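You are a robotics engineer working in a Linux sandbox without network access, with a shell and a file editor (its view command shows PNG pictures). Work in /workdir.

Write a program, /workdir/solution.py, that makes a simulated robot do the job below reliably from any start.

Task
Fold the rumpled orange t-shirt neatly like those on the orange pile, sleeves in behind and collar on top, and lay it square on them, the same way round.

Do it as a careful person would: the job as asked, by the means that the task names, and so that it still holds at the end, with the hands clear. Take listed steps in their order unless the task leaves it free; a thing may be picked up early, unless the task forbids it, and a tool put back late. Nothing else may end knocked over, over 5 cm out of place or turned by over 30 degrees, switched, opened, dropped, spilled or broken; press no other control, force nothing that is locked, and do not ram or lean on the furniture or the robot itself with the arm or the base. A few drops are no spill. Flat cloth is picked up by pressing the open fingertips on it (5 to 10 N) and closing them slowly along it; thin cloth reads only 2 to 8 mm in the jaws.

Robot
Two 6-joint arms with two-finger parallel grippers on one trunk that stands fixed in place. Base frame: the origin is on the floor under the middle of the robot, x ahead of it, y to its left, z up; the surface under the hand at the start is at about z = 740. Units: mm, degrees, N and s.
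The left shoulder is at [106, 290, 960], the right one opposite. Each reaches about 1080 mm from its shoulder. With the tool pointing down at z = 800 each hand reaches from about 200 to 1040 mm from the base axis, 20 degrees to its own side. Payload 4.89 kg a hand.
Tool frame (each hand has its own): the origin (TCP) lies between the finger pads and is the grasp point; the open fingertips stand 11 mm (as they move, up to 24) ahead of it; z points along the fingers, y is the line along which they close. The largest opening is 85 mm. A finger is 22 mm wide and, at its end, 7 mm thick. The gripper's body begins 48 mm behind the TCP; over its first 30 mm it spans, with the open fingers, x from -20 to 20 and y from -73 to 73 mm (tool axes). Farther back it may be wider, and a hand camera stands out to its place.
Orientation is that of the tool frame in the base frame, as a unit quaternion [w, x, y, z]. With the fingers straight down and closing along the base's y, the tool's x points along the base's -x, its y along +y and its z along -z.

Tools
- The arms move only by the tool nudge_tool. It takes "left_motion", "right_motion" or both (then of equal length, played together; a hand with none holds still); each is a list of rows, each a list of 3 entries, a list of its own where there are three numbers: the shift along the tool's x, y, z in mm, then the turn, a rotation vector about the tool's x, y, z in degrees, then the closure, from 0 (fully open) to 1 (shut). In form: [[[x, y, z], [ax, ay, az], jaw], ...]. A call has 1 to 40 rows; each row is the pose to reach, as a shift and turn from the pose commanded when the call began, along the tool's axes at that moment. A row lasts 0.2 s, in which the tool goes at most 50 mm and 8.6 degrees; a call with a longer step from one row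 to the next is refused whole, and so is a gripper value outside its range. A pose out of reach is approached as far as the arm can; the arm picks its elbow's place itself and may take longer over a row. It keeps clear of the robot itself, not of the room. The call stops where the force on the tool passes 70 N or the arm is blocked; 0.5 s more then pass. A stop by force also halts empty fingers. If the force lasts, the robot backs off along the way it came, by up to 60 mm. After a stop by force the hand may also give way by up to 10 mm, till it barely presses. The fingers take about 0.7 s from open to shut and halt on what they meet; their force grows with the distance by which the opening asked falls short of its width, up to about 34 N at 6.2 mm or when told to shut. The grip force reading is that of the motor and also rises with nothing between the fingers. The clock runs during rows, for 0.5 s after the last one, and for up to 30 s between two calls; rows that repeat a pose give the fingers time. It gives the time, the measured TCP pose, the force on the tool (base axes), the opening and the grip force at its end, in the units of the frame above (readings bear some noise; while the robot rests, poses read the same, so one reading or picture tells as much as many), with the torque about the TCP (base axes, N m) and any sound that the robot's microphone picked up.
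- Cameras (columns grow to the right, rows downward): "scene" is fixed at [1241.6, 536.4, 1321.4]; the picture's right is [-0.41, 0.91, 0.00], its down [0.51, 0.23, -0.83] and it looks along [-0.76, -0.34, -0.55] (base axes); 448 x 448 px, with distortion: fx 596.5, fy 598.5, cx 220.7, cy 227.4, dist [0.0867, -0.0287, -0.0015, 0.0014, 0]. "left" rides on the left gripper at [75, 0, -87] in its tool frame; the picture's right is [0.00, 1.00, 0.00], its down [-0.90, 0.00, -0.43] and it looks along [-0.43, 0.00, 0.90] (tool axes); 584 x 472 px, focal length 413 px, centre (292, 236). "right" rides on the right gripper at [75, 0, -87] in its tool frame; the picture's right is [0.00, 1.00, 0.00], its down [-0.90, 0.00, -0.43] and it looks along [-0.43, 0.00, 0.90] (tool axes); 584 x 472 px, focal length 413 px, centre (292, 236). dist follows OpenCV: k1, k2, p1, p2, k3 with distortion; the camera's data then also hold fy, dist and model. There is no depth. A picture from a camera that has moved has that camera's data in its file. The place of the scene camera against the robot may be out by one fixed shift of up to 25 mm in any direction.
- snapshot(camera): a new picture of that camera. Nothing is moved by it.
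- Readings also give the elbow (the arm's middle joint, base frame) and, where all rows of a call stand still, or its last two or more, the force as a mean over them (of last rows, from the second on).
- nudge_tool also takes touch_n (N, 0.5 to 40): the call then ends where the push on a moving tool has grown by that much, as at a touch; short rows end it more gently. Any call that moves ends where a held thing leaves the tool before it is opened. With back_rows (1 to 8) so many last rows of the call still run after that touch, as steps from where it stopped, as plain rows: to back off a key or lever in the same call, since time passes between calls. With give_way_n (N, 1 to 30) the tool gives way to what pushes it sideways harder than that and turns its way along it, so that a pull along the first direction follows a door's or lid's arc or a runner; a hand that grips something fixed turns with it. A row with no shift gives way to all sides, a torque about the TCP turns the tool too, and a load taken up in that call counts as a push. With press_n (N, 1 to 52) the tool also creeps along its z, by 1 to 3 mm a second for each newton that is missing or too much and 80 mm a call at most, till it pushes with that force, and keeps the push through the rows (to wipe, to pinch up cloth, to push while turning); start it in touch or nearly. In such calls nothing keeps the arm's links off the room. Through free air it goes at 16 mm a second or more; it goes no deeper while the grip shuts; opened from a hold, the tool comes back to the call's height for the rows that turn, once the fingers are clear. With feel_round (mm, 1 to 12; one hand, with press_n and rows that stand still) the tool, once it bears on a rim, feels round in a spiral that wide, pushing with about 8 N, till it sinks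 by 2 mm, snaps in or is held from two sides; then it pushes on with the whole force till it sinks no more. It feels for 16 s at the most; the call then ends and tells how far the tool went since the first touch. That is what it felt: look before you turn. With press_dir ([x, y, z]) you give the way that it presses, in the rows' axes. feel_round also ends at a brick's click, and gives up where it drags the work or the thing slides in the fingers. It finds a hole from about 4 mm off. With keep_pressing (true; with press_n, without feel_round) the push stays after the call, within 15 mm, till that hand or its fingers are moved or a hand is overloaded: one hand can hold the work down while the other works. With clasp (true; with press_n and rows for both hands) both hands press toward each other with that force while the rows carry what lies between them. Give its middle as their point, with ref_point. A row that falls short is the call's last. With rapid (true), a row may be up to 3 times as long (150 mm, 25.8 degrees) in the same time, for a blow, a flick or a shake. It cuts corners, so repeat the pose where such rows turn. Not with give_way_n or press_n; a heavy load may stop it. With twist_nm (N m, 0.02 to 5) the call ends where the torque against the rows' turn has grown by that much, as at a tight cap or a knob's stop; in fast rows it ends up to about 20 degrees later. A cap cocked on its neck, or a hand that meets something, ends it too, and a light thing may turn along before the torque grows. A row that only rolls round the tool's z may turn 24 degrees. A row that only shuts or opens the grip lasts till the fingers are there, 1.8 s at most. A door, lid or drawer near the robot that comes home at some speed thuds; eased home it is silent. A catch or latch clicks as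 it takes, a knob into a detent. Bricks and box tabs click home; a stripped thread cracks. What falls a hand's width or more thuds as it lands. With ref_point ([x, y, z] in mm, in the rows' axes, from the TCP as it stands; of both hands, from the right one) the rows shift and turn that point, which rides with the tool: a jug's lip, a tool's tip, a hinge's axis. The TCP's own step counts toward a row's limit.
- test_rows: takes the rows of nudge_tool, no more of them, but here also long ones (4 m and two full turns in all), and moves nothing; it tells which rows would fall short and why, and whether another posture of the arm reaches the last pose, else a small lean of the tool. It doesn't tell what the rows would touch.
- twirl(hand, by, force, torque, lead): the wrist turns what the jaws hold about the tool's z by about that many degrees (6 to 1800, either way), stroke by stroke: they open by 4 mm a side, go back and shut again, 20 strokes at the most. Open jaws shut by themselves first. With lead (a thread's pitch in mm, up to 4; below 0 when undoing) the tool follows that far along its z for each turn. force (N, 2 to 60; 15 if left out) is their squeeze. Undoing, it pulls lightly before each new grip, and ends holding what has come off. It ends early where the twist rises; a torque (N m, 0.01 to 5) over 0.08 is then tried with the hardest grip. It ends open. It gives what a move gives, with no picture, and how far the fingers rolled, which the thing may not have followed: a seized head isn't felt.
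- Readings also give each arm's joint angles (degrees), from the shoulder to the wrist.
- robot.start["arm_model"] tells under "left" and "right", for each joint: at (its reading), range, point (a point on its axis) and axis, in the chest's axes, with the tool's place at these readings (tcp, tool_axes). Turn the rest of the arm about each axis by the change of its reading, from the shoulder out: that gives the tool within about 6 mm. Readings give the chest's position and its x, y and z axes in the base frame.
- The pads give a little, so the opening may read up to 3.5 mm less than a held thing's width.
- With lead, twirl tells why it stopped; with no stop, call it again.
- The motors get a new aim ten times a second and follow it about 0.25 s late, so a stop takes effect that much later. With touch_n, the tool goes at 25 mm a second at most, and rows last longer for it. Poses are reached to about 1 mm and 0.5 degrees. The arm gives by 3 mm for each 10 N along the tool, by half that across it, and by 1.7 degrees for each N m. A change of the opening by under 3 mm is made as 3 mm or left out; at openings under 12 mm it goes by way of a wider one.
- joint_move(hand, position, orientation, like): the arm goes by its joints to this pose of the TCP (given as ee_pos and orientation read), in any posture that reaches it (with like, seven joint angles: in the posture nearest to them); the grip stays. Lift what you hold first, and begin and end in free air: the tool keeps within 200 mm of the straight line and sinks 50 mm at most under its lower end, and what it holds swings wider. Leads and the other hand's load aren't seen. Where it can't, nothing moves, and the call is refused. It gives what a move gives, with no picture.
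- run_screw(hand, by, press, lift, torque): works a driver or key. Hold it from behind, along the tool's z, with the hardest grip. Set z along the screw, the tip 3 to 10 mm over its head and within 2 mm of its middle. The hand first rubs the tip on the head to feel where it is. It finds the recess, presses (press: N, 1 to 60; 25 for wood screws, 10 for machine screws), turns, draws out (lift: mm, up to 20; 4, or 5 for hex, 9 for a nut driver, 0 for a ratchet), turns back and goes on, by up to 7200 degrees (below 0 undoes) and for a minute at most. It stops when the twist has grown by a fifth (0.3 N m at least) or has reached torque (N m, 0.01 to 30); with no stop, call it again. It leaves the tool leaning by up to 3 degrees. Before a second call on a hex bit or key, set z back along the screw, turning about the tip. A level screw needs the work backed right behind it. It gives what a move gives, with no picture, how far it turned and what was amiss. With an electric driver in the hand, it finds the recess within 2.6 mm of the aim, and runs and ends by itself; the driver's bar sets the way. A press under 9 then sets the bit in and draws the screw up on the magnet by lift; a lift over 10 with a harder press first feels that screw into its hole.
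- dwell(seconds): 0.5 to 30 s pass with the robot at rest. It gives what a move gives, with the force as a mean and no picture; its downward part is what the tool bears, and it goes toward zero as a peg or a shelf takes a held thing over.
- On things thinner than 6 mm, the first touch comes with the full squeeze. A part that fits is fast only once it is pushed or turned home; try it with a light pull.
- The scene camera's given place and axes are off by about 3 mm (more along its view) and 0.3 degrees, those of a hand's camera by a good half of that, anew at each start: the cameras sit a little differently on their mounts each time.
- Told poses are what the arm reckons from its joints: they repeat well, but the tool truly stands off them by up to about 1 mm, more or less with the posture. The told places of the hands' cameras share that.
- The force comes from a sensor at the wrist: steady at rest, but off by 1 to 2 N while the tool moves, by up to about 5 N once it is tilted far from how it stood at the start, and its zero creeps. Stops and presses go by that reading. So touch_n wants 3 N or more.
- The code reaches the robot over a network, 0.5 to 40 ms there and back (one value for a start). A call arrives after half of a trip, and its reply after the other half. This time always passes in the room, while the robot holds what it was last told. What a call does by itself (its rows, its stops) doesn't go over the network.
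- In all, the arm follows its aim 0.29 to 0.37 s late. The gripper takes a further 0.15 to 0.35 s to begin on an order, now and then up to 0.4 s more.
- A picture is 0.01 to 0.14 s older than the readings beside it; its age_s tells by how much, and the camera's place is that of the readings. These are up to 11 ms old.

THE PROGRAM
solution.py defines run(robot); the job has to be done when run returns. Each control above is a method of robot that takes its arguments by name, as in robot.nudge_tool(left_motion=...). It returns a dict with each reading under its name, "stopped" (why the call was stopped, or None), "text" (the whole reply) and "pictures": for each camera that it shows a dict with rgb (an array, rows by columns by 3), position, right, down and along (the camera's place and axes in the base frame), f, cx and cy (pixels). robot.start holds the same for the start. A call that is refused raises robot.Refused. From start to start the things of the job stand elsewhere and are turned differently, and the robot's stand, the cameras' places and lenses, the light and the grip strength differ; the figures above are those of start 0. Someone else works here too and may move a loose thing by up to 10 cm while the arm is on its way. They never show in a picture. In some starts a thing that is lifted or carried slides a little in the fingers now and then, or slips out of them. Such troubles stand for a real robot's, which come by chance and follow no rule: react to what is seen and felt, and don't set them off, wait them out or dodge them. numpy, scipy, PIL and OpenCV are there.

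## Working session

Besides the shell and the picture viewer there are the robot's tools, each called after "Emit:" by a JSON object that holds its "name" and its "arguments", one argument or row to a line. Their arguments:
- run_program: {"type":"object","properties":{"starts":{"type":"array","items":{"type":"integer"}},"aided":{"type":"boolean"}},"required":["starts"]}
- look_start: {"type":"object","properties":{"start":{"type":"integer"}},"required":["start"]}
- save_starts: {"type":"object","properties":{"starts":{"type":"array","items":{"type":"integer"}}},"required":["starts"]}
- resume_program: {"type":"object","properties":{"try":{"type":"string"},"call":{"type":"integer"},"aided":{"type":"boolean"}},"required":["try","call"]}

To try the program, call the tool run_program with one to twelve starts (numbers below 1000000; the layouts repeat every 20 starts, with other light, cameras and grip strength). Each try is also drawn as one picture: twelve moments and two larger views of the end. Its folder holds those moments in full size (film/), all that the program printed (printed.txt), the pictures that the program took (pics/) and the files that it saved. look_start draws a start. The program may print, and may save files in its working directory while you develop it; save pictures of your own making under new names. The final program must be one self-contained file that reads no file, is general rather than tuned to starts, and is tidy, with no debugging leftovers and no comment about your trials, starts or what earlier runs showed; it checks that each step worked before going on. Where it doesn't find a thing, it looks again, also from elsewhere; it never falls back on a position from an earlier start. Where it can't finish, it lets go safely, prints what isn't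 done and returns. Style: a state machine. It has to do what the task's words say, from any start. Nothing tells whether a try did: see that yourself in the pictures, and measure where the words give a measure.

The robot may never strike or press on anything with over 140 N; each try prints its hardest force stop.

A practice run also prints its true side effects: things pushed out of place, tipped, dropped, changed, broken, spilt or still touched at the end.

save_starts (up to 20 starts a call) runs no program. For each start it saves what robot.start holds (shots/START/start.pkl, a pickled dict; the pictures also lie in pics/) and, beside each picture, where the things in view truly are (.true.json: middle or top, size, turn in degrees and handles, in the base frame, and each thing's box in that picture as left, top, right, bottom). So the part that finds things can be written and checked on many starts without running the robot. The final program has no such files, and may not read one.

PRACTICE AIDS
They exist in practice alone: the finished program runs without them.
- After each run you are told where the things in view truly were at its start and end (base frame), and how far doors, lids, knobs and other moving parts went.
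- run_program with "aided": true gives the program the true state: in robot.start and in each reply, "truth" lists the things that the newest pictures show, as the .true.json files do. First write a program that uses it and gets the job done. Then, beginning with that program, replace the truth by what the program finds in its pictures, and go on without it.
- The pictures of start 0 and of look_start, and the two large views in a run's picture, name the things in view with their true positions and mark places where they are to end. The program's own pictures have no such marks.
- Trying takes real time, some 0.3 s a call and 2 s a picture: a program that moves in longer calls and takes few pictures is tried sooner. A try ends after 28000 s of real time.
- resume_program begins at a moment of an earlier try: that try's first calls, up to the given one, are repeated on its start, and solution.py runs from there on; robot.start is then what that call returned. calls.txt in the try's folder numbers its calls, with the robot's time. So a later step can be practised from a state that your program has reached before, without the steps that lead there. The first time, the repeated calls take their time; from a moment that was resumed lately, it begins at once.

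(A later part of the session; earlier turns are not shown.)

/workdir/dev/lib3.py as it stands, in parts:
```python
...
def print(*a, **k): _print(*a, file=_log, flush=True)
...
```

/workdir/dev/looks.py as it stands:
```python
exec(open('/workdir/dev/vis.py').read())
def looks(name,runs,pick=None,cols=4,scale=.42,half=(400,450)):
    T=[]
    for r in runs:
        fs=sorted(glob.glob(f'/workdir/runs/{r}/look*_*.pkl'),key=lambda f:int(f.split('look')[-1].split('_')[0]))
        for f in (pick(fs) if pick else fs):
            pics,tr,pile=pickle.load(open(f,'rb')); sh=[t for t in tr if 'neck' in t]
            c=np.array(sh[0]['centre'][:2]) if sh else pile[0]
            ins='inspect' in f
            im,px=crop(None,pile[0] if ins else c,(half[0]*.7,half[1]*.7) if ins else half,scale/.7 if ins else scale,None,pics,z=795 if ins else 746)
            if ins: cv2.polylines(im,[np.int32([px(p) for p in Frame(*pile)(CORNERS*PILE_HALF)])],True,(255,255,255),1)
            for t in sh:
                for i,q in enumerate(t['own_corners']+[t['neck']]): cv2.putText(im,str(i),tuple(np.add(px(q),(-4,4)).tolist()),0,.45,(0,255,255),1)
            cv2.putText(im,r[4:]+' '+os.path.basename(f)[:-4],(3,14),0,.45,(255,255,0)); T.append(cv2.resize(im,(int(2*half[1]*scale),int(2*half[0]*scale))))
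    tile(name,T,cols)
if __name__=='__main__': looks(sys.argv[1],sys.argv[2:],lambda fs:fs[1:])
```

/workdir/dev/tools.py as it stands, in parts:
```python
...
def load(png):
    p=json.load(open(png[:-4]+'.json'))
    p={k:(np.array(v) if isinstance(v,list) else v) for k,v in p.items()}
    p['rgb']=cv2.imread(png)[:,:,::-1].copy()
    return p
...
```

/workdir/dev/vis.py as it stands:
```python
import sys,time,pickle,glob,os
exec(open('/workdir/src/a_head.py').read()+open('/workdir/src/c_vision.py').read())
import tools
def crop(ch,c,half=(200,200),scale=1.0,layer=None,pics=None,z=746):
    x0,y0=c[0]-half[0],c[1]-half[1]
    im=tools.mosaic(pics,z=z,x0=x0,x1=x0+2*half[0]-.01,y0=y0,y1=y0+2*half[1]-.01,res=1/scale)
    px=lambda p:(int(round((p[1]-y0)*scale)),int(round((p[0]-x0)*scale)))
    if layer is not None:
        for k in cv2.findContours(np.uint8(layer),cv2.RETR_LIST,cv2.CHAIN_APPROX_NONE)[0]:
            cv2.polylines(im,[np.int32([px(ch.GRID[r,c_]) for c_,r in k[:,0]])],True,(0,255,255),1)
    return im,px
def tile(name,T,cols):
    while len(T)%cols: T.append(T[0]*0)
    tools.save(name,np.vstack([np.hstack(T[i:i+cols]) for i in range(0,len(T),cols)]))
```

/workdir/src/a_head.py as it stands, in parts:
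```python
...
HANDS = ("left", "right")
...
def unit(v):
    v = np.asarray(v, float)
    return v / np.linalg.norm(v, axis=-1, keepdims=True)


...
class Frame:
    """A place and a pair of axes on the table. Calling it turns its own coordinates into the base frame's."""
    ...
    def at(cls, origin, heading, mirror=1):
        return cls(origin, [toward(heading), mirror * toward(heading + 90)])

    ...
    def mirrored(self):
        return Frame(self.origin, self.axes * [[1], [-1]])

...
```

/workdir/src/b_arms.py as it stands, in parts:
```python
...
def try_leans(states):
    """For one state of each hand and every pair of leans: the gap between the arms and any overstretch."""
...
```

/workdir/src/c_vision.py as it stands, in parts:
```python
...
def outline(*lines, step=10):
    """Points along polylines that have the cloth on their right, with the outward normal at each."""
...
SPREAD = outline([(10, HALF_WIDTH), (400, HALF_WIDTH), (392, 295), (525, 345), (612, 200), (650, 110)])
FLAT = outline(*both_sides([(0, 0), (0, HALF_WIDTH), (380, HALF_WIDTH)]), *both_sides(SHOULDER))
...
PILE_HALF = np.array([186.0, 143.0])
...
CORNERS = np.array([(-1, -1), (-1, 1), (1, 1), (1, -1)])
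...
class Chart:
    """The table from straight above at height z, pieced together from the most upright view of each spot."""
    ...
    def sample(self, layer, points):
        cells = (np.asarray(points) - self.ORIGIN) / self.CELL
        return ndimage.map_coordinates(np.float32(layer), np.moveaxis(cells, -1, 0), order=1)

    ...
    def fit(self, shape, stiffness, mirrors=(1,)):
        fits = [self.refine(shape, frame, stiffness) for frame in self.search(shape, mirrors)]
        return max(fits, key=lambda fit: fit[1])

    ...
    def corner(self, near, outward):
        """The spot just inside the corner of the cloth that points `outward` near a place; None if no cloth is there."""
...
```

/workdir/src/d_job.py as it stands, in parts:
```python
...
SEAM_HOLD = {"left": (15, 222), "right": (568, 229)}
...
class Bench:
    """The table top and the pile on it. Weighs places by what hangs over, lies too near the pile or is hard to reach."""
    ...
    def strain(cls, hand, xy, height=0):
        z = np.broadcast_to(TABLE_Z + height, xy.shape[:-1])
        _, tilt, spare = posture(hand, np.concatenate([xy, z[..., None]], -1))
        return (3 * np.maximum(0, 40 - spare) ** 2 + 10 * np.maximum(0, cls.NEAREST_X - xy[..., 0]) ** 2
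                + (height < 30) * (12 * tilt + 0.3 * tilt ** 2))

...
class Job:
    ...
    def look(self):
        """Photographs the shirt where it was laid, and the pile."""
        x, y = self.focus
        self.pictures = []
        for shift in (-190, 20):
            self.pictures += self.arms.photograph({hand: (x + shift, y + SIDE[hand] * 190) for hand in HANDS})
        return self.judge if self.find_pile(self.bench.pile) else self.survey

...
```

View /workdir/pics/f.png

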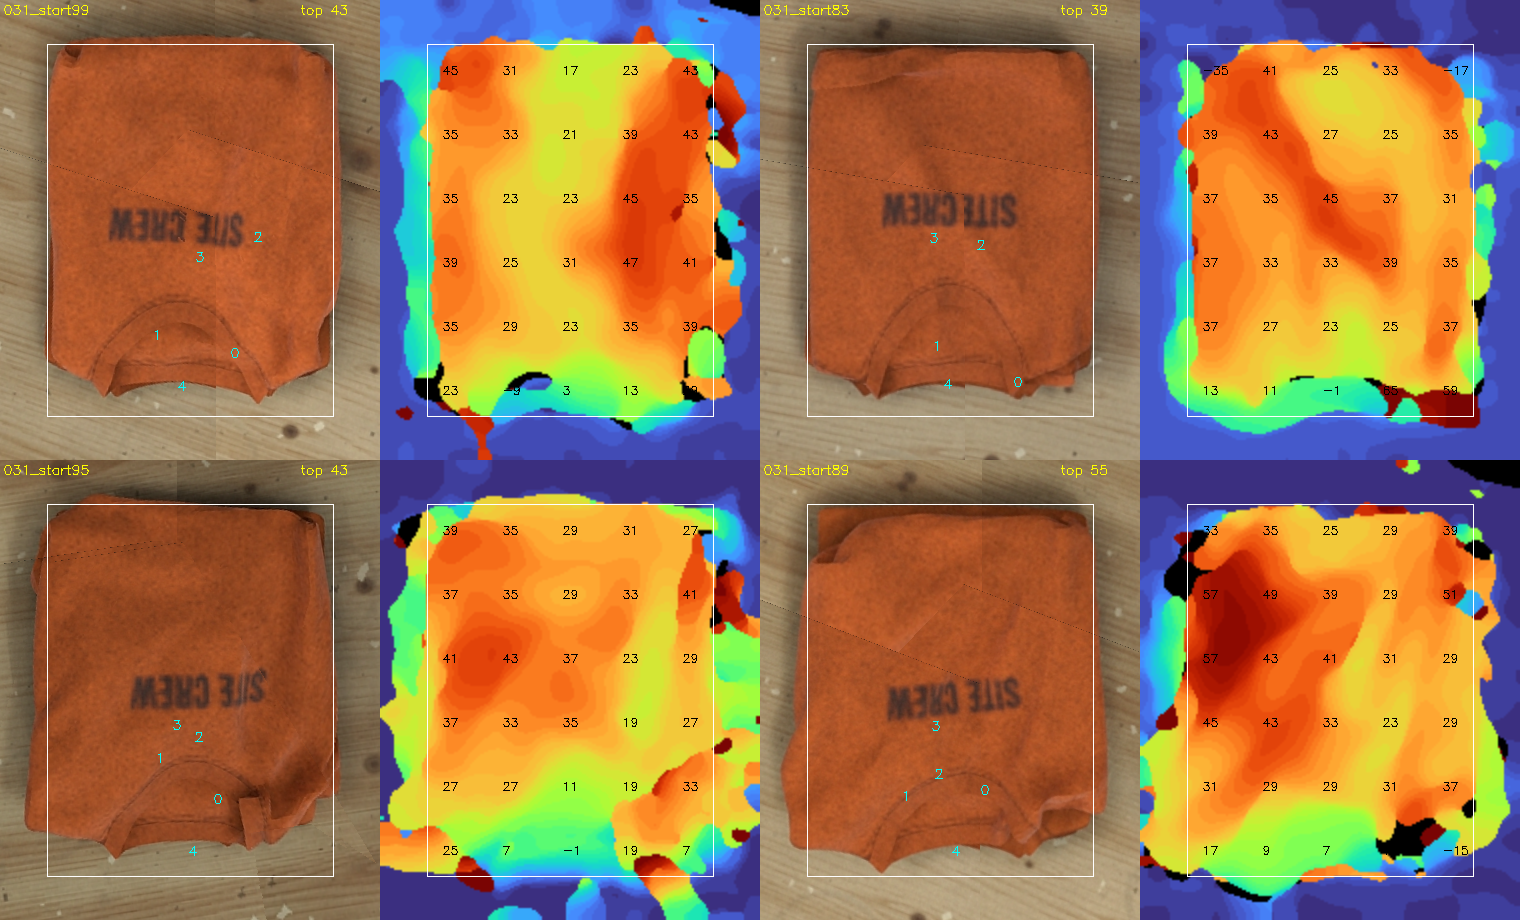

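View /workdir/runs/031_start95/film.png

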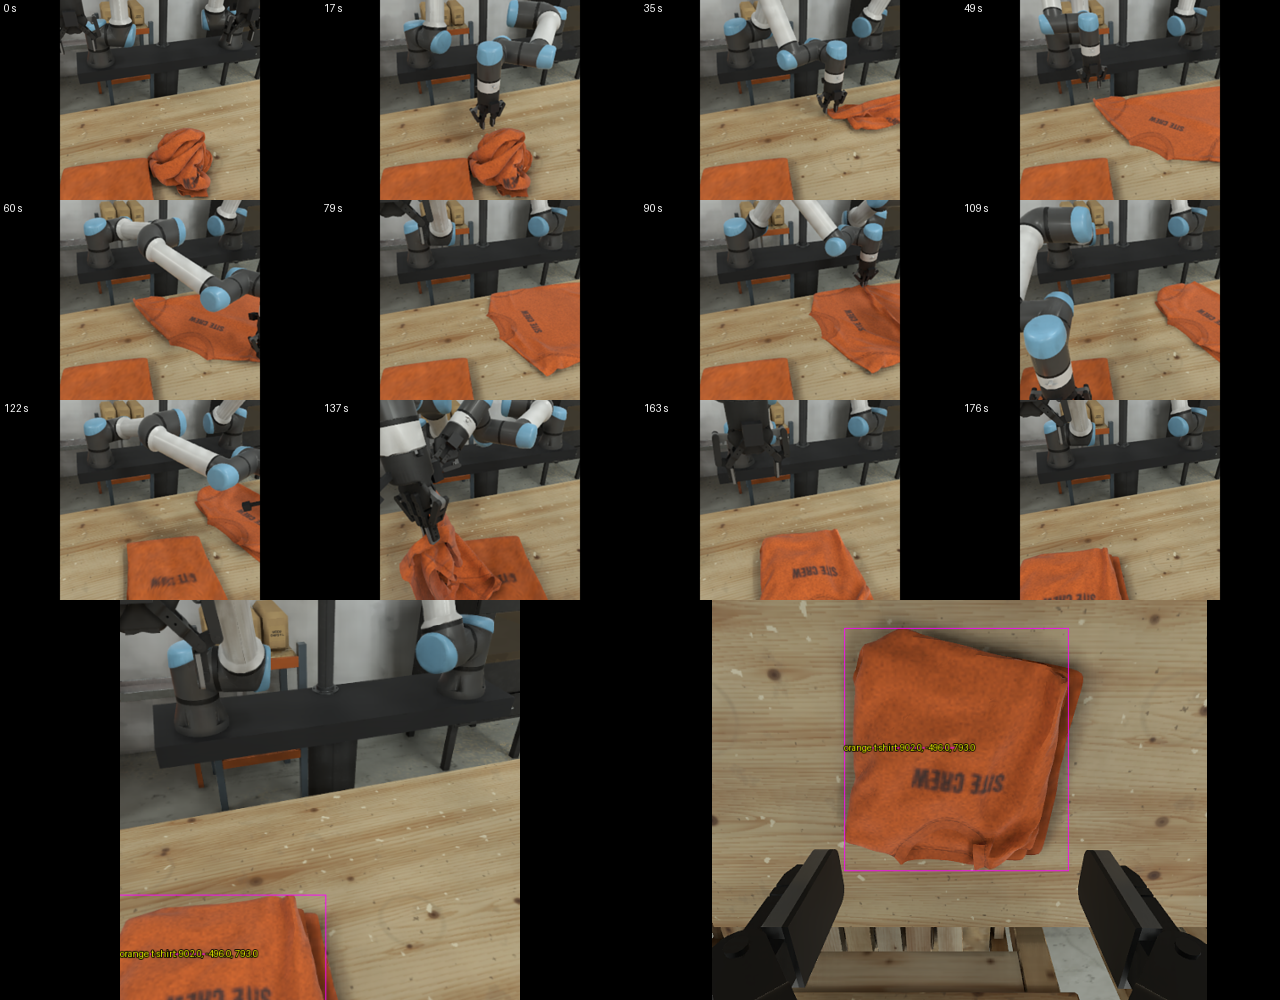

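```bash
cd /workdir/dev; ls ../runs/031_start95/pics | tr '\n' ' '; sed -n 1,60p tools.py
```

```text
000_left.json 000_left.png 000_right.json 000_right.png 000_scene.json 000_scene.png 002_left.json 002_left.png 003_right.json 003_right.png 005_left.json 005_left.png 006_right.json 006_right.png 009_left.json 009_left.png 010_right.json 010_right.png 012_left.json 012_left.png 013_right.json 013_right.png 023_right.json 023_right.png 036_left.json 036_left.png 037_right.json 037_right.png 039_left.json 039_left.png 040_right.json 040_right.png 043_right.json 043_right.png 054_left.json 054_left.png 055_right.json 055_right.png 057_left.json 057_left.png 058_right.json 058_right.png 061_right.json 061_right.png 073_left.json 073_left.png 074_right.json 074_right.png 077_left.json 077_left.png 078_right.json 078_right.png 080_right.json 080_right.png 087_left.json 087_left.png 088_right.json 088_right.png 090_left.json 090_left.png 091_right.json 091_right.png 093_right.json 093_right.png 107_right.json 107_right.png 109_right.json 109_right.png 111_right.json 111_right.png 113_right.json 113_right.png 120_right.json 120_right.png 122_right.json 122_right.png 125_right.json 125_right.png 127_right.json 127_right.png 134_right.json 134_right.png import numpy as np, cv2, pickle, glob, json, os
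def load(png):
    p=json.load(open(png[:-4]+'.json'))
    p={k:(np.array(v) if isinstance(v,list) else v) for k,v in p.items()}
    p['rgb']=cv2.imread(png)[:,:,::-1].copy()
    return p
def project(p,X):
    d=np.asarray(X,float)-p['position']
    z=d@p['along']; x=d@p['right']/z; y=d@p['down']/z
    if 'dist' in p:
        k1,k2,p1,p2,k3=p['dist']; r2=x*x+y*y; g=1+k1*r2+k2*r2*r2+k3*r2**3
        x,y=x*g+2*p1*x*y+p2*(r2+2*x*x), y*g+p1*(r2+2*y*y)+2*p2*x*y
        z=np.where(r2>1.0,-1,z)
    u=p['cx']+p['f']*x; v=p['cy']+p.get('fy',p['f'])*y
    return np.where(z>0,u,-1e4),np.where(z>0,v,-1e4)
def ortho(p,z=740,x0=100,x1=1300,y0=-900,y1=1300,res=2.0):
    xs=np.arange(x0,x1,res); ys=np.arange(y0,y1,res)
    X,Y=np.meshgrid(xs,ys,indexing='ij')
    u,v=project(p,np.stack([X,Y,np.full_like(X,z)],-1))
    im=cv2.remap(p['rgb'],u.astype('f4'),v.astype('f4'),cv2.INTER_LINEAR)
    return im
def grid(im,x0=100,y0=-900,res=2.0,step=100):
    im=im.copy()
    for x in range(int(np.ceil(x0/step)*step),int(x0+im.shape[0]*res),step):
        r=int((x-x0)/res); im[r,::4]=(0,255,255); cv2.putText(im,str(x),(0,r),0,0.35,(0,255,0))
    for y in range(int(np.ceil(y0/step)*step),int(y0+im.shape[1]*res),step):
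        c=int((y-y0)/res); im[::4,c]=(0,255,255); cv2.putText(im,str(y),(c,10),0,0.35,(0,255,0))
    return im
def save(name,im): cv2.imwrite('/workdir/pics/'+name+'.png',np.ascontiguousarray(im[:,:,::-1]))
def sheet(name,files,cols=4,h=380):
    ims=[]
    for f in files:
        im=cv2.imread(f); w=int(h*584/472)
        im=cv2.resize(im,(int(im.shape[1]*h/im.shape[0]),h),interpolation=cv2.INTER_AREA)
        c=np.zeros((h,max(w,im.shape[1]),3),'u1'); c[:,:im.shape[1]]=im; c=c[:,:w].copy()
        cv2.putText(c,os.path.basename(f)[:-4],(3,14),0,0.5,(0,255,0),1); ims.append(c)
    while len(ims)%cols: ims.append(np.zeros_like(ims[0]))
    cv2.imwrite('/workdir/pics/'+name+'.png',np.vstack([np.hstack(ims[i:i+cols]) for i in range(0,len(ims),cols)]))
FING=np.zeros((472,584),'u1')
for P in ([(0,380),(100,280),(155,280),(165,360),(120,472),(0,472)],):
    P=np.array(P); cv2.fillPoly(FING,[P],1); cv2.fillPoly(FING,[np.c_[584-P[:,0],P[:,1]]],1)
def mosaic(pics,z=745,x0=150,x1=1150,y0=-400,y1=700,res=2.0):
    xs=np.arange(x0,x1,res); ys=np.arange(y0,y1,res)
    X,Y=np.meshgrid(xs,ys,indexing='ij'); G=np.stack([X,Y,np.full_like(X,z)],-1)
    best=np.full(X.shape,1e9); im=np.zeros(X.shape+(3,),'u1')
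    for p in pics:
        u,v=project(p,G); u=u.astype('f4'); v=v.astype('f4')
        ok=cv2.remap(1-FING,u,v,cv2.INTER_NEAREST)>0
        d=np.hypot(X-p['position'][0],Y-p['position'][1])/(p['position'][2]-z)
        m=ok&(d<best); best[m]=d[m]; im[m]=cv2.remap(p['rgb'],u,v,cv2.INTER_LINEAR)[m]
    return im
def surveys(name,runs,tags,cols=3,marks=True,**kw):
    T=[]; k=dict(x0=150,x1=1150,y0=-400,y1=700,res=2.0); k.update(kw)
    for tag in tags:
        for r in runs:
            f=f'/workdir/runs/{r}/survey_{tag}.pkl'
            if os.path.exists(f):
                pics,t=pickle.load(open(f,'rb')); im=mosaic(pics,**k)
                if t and marks:
                    for i,q in enumerate(t['own_corners']+[t['neck']]):
```

```bash
cd /workdir/dev; python3 - <<'E'
exec(open('vis.py').read())
T=[]
for run,ids in (('031_start95',['080','093','127','134']),):
  for i in ids:
    p=tools.load(f'../runs/{run}/pics/{i}_right.png')
    im,px=crop(None,(920,-400),(260,330),0.9,None,[p],z=760)
    cv2.polylines(im,[np.int32([px(q) for q in Frame.at((937,-500),-8.2)(CORNERS*PILE_HALF)])],True,(255,255,255),1)
    cv2.putText(im,i+str(p['position'].round()),(3,14),0,.45,(255,255,0)); T.append(im)
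tile('l',T,2)
E
grep -h -E "drag_pile|push_pile|find_pile" ../runs/030_start{63,75}/log.txt | tail -20 | cut -c1-150
```

```text
     find_pile True [ 570. -387.] 10.5
     find_pile True [ 569. -388.] 10.5
     find_pile True [ 570. -388.] 10.5
#65 [112s 811r]   drag_pile  l:[420, 450, 1100, 0, 0, 0] w85.2 r:[551, -270, 762, -11, 0, 0] w86.4
     find_pile True [ 548. -277.] 10.8
#93 [158s 1187r]   push_pile  l:[420, 450, 1100, 0, 0, 0] w83.2 r:[534, -202, 744, 101, 0, 0] w70.0
     find_pile True [ 571. -388.] 11.1
     find_pile True [ 941. -503.] -7.9
     find_pile True [ 942. -503.] -7.9
     find_pile True [ 941. -502.] -7.9
     find_pile True [ 941. -503.] -7.8
     find_pile True [ 942. -502.] -7.9
```

View /workdir/pics/l.png

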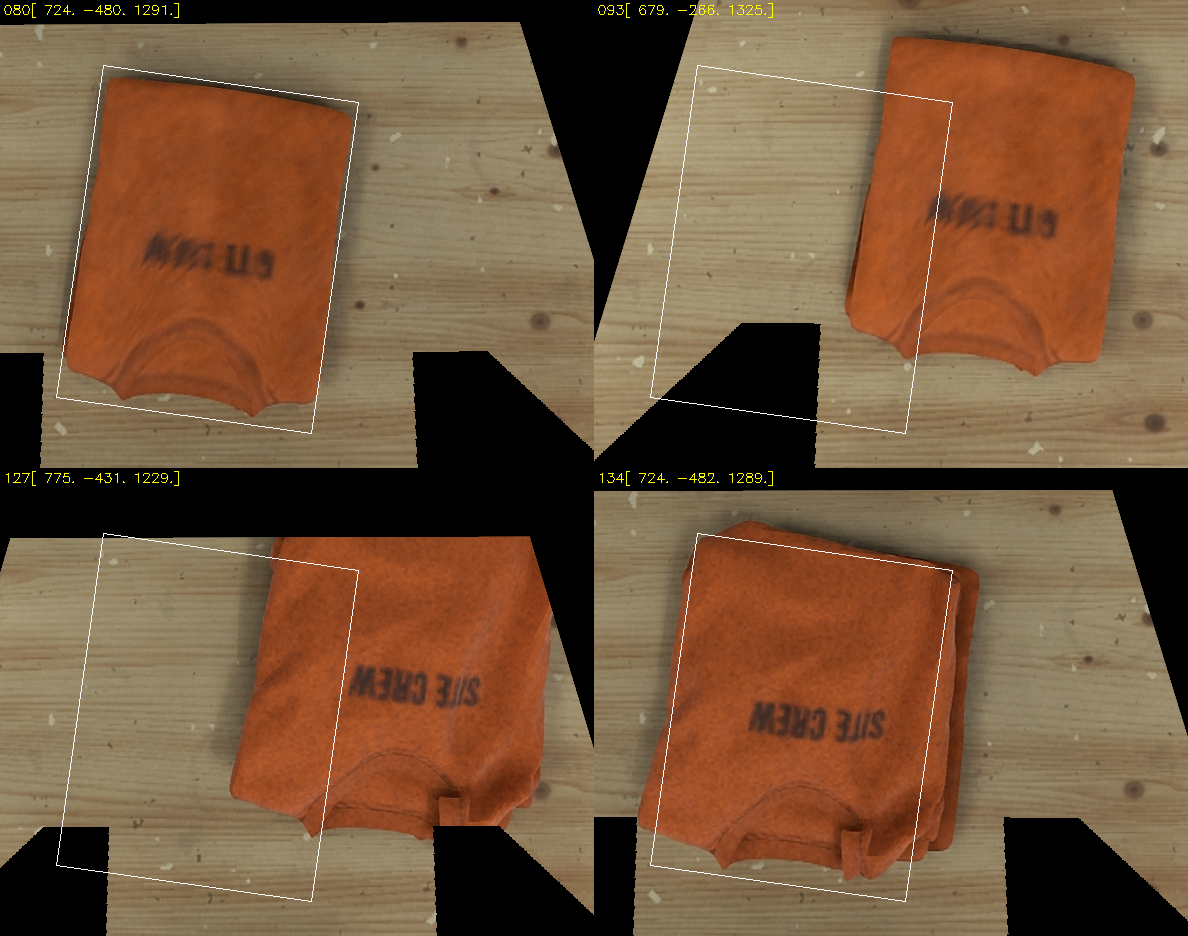

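```bash
cd /workdir/dev; python3 - <<'E'
exec(open('vis.py').read())
T=[]
for run,home in (('030_start63',(570,-388,10.5)),('031_start83',(567,-390,10.6)),('031_start80',(722,-2,-8)),('031_start89',(731,-337,20.5))):
    fs=sorted(glob.glob(f'../runs/{run}/pics/*_right.png'))
    p=tools.load(fs[-1])
    im,px=crop(None,home[:2],(240,260),1,None,[p],z=760)
    cv2.polylines(im,[np.int32([px(q) for q in Frame.at(home[:2],home[2])(CORNERS*PILE_HALF)])],True,(255,255,255),1)
    cv2.putText(im,run+str(p['position'].round()),(3,14),0,.45,(255,255,0)); T.append(im)
tile('l',T,2)
E
grep -l push_pile ../runs/*/log.txt; grep -n -i "push\b\|drag" /workdir/dev/e*.py /workdir/dev/lib*.py | head
```

```text
../runs/019_start60/log.txt
../runs/019_start62/log.txt
../runs/019_start69/log.txt
../runs/030_start63/log.txt
../runs/031_start80/log.txt
../runs/031_start83/log.txt
../runs/031_start89/log.txt
../runs/031_start95/log.txt
/workdir/dev/e5.py:26:        b.go(right=W(c + t * B), speed=60); b.say("push")
/workdir/dev/e8.py:19:            b.play({"right": S}, press_n=10); b.say("dragged"); look()
/workdir/dev/e8.py:26:                b.go(right=W(c + sgn * t * B), speed=80, **({"touch_n": 25} if t == -140 else {})); b.say("push")
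```

View /workdir/pics/l.png

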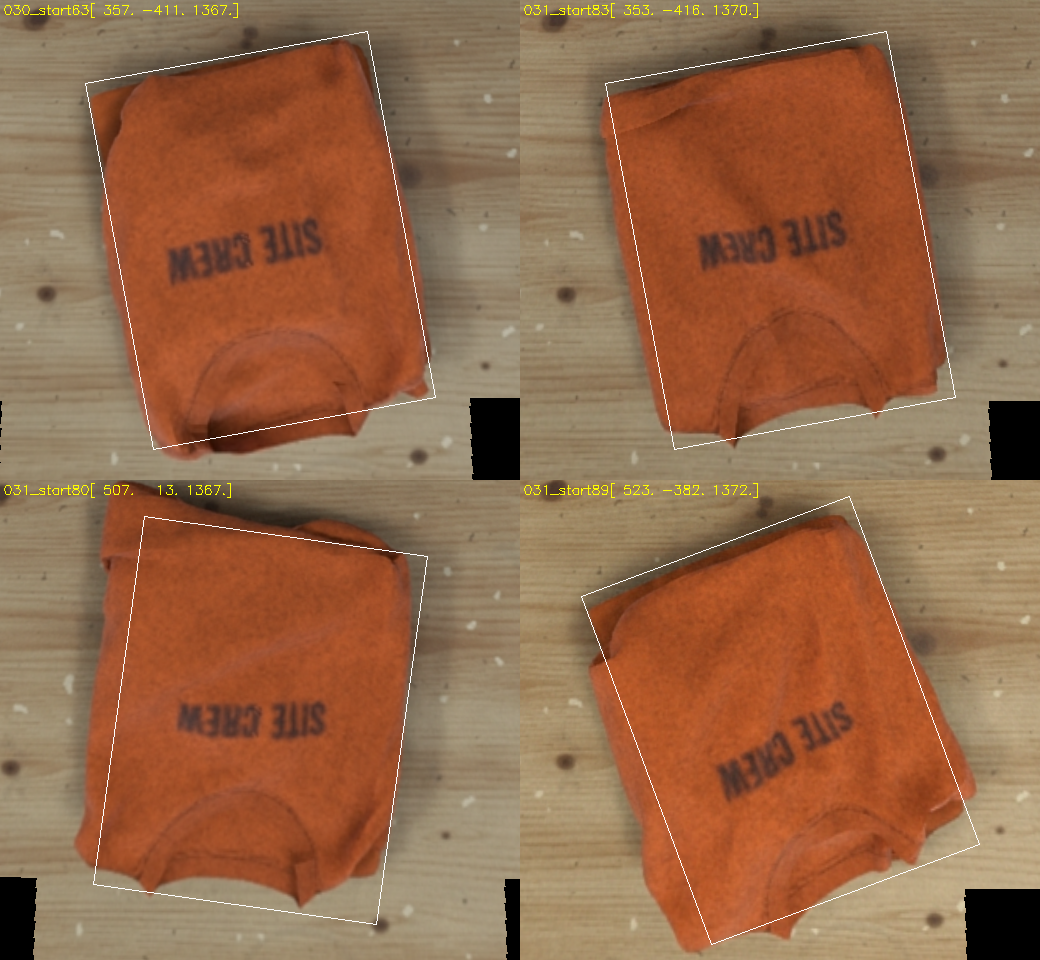

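```bash
cd /workdir/dev; cat > /tmp/dbg.py <<'E'
import pickle
exec(''.join(open('/workdir/src/'+f).read() for f in ('a_head.py','b_arms.py','c_vision.py','d_job.py')))
for f,shape,mir in (('031_start80/look2_judge.pkl',SPREAD,False),('031_start84/look3_judge.pkl',FLAT,True)):
    pics,tr,pile=pickle.load(open('/workdir/runs/'+f,'rb')); ch=Chart(pics,pile=Frame(*pile))
    F,q=ch.fit(shape,400)
    if mir: F=F.mirrored()
    c=ch.corner(F((0,237)),unit(F((-4,3))-F.origin)); sp={'left':c,'right':F(SEAM_HOLD['right'])}
    g,o=try_leans({h:np.r_[sp[h],740,0,0,0,0] for h in HANDS})
    print(f,q,F.origin,F.heading,sp,[Bench.strain(h,sp[h]) for h in HANDS],ch.sample(ch.cloth,list(sp.values())),g[o==0].max(initial=-99),g.max(),o.min())
HC=outline([(0,-130),(0,237),(367,237)])
import glob
for f in sorted(glob.glob('/workdir/runs/031_start84/look*_judge.pkl')+glob.glob('/workdir/runs/030_start75/look*_judge.pkl')+glob.glob('/workdir/runs/031_start8[09]/look2_judge.pkl')):
    pics,tr,pile=pickle.load(open(f,'rb')); ch=Chart(pics,pile=Frame(*pile))
    out=[]
    for st in (3000,1e5):
        F,q=ch.fit(HC,st); own=[t for t in tr if 'neck' in t]
        out+=[round(q,2),[int(np.linalg.norm(F((0,237))-c[:2])) for c in own[0]['own_corners']] if own else None]
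    print(f[14:],*out)
E
python3 /tmp/dbg.py
```

```text
031_start80/look2_judge.pkl 0.9309751225211427 [361.38915524 536.08594753] -51.49590969762788 {'left': array([553.50862069, 661.4137931 ]), 'right': array([900.62576753, 229.24795098])} [np.float64(0.0), np.float64(3283.6159648662706)] [1. 1.] 337.701688170935 337.701688170935 0.0
031_start84/look3_judge.pkl 0.8335705981430374 [631.78912937 623.48827368] -95.42987058618327 {'left': array([425.60995851, 627.26970954]), 'right': array([354.69656294,  93.78244887])} [np.float64(0.0), np.float64(0.0)] [1. 0.] 292.6155905163644 292.6155905163644 0.0
030_start75/look1_judge.pkl 0.36 [301, 162, 253, 246] 0.36 [300, 162, 253, 246]
030_start75/look2_judge.pkl 0.68 [552, 202, 628, 20] 0.68 [552, 202, 628, 20]
030_start75/look3_judge.pkl 0.9 [37, 367, 606, 519] 0.89 [37, 367, 606, 519]
030_start75/look4_judge.pkl 0.69 [5, 458, 547, 130] 0.69 [5, 458, 547, 130]
030_start75/look5_judge.pkl 0.62 [548, 377, 167, 606] 0.62 [547, 376, 167, 606]
030_start75/look6_judge.pkl 0.68 [95, 434, 637, 410] 0.68 [95, 434, 637, 410]
030_start75/look7_judge.pkl 0.69 [92, 432, 613, 411] 0.69 [92, 432, 613, 411]
031_start80/look2_judge.pkl 0.71 [538, 198, 719, 22] 0.71 [538, 198, 719, 22]
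031_start84/look1_judge.pkl 0.34 [284, 144, 239, 229] 0.34 [284, 144, 239, 229]
031_start84/look2_judge.pkl 0.69 [549, 163, 678, 21] 0.69 [549, 163, 678, 21]
031_start84/look3_judge.pkl 0.95 [36, 451, 651, 531] 0.95 [36, 451, 651, 531]
031_start84/look4_judge.pkl 0.74 [634, 775, 526, 184] 0.74 [633, 775, 526, 184]
031_start84/look5_judge.pkl 0.69 [604, 760, 529, 182] 0.69 [604, 760, 529, 182]
031_start84/look6_judge.pkl 0.54 [205, 342, 353, 181] 0.54 [205, 342, 353, 181]
031_start84/look7_judge.pkl 0.73 [735, 621, 280, 444] 0.73 [734, 621, 280, 444]
031_start89/look2_judge.pkl 0.66 [518, 147, 662, 19] 0.66 [518, 147, 662, 19]
```

```bash
cd /workdir/dev; cat > /tmp/dbg.py <<'E'
import pickle,glob
exec(''.join(open('/workdir/src/'+f).read() for f in ('a_head.py','b_arms.py','c_vision.py','d_job.py')))
HC=outline([(430,230),(0,-237),(0,237),(200,237)])
for f in sorted(glob.glob('/workdir/runs/031_start84/look[24567]_judge.pkl')+glob.glob('/workdir/runs/030_start75/look[24567]_judge.pkl')+glob.glob('/workdir/runs/031_start8[09]/look2_judge.pkl')):
    pics,tr,pile=pickle.load(open(f,'rb')); ch=Chart(pics,pile=Frame(*pile))
    out=[]; own=[t for t in tr if 'neck' in t]
    for mir in (1,-1):
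        F,q=ch.fit(HC,1000,(mir,)); 
        out+=[round(q,2),[min(int(np.linalg.norm(F((0,v))-c[:2])) for c in own[0]['own_corners'][:2]) for v in (-237,237)] if own else None,'|']
    print(f[14:],*out,round(ch.fit(SPREAD,400,(1,-1))[1],2))
E
python3 /tmp/dbg.py; python3 looks.py l 030_start75
```

```text
030_start75/look2_judge.pkl 0.62 [58, 58] | 0.53 [407, 68] | 0.9
030_start75/look4_judge.pkl 0.43 [336, 335] | 0.44 [335, 337] | 0.45
030_start75/look5_judge.pkl 0.43 [351, 123] | 0.41 [321, 152] | 0.59
030_start75/look6_judge.pkl 0.65 [119, 12] | 0.64 [467, 7] | 0.54
030_start75/look7_judge.pkl 0.63 [121, 12] | 0.64 [471, 5] | 0.51
031_start80/look2_judge.pkl 0.71 [28, 39] | 0.61 [418, 56] | 0.93
031_start84/look2_judge.pkl 0.74 [19, 18] | 0.62 [20, 328] | 0.96
031_start84/look4_judge.pkl 0.49 [75, 59] | 0.5 [302, 634] | 0.56
031_start84/look5_judge.pkl 0.49 [693, 239] | 0.51 [71, 55] | 0.58
031_start84/look6_judge.pkl 0.35 [133, 204] | 0.32 [291, 46] | 0.42
031_start84/look7_judge.pkl 0.53 [86, 200] | 0.52 [645, 179] | 0.64
031_start89/look2_judge.pkl 0.74 [26, 17] | 0.64 [24, 335] | 0.92
```

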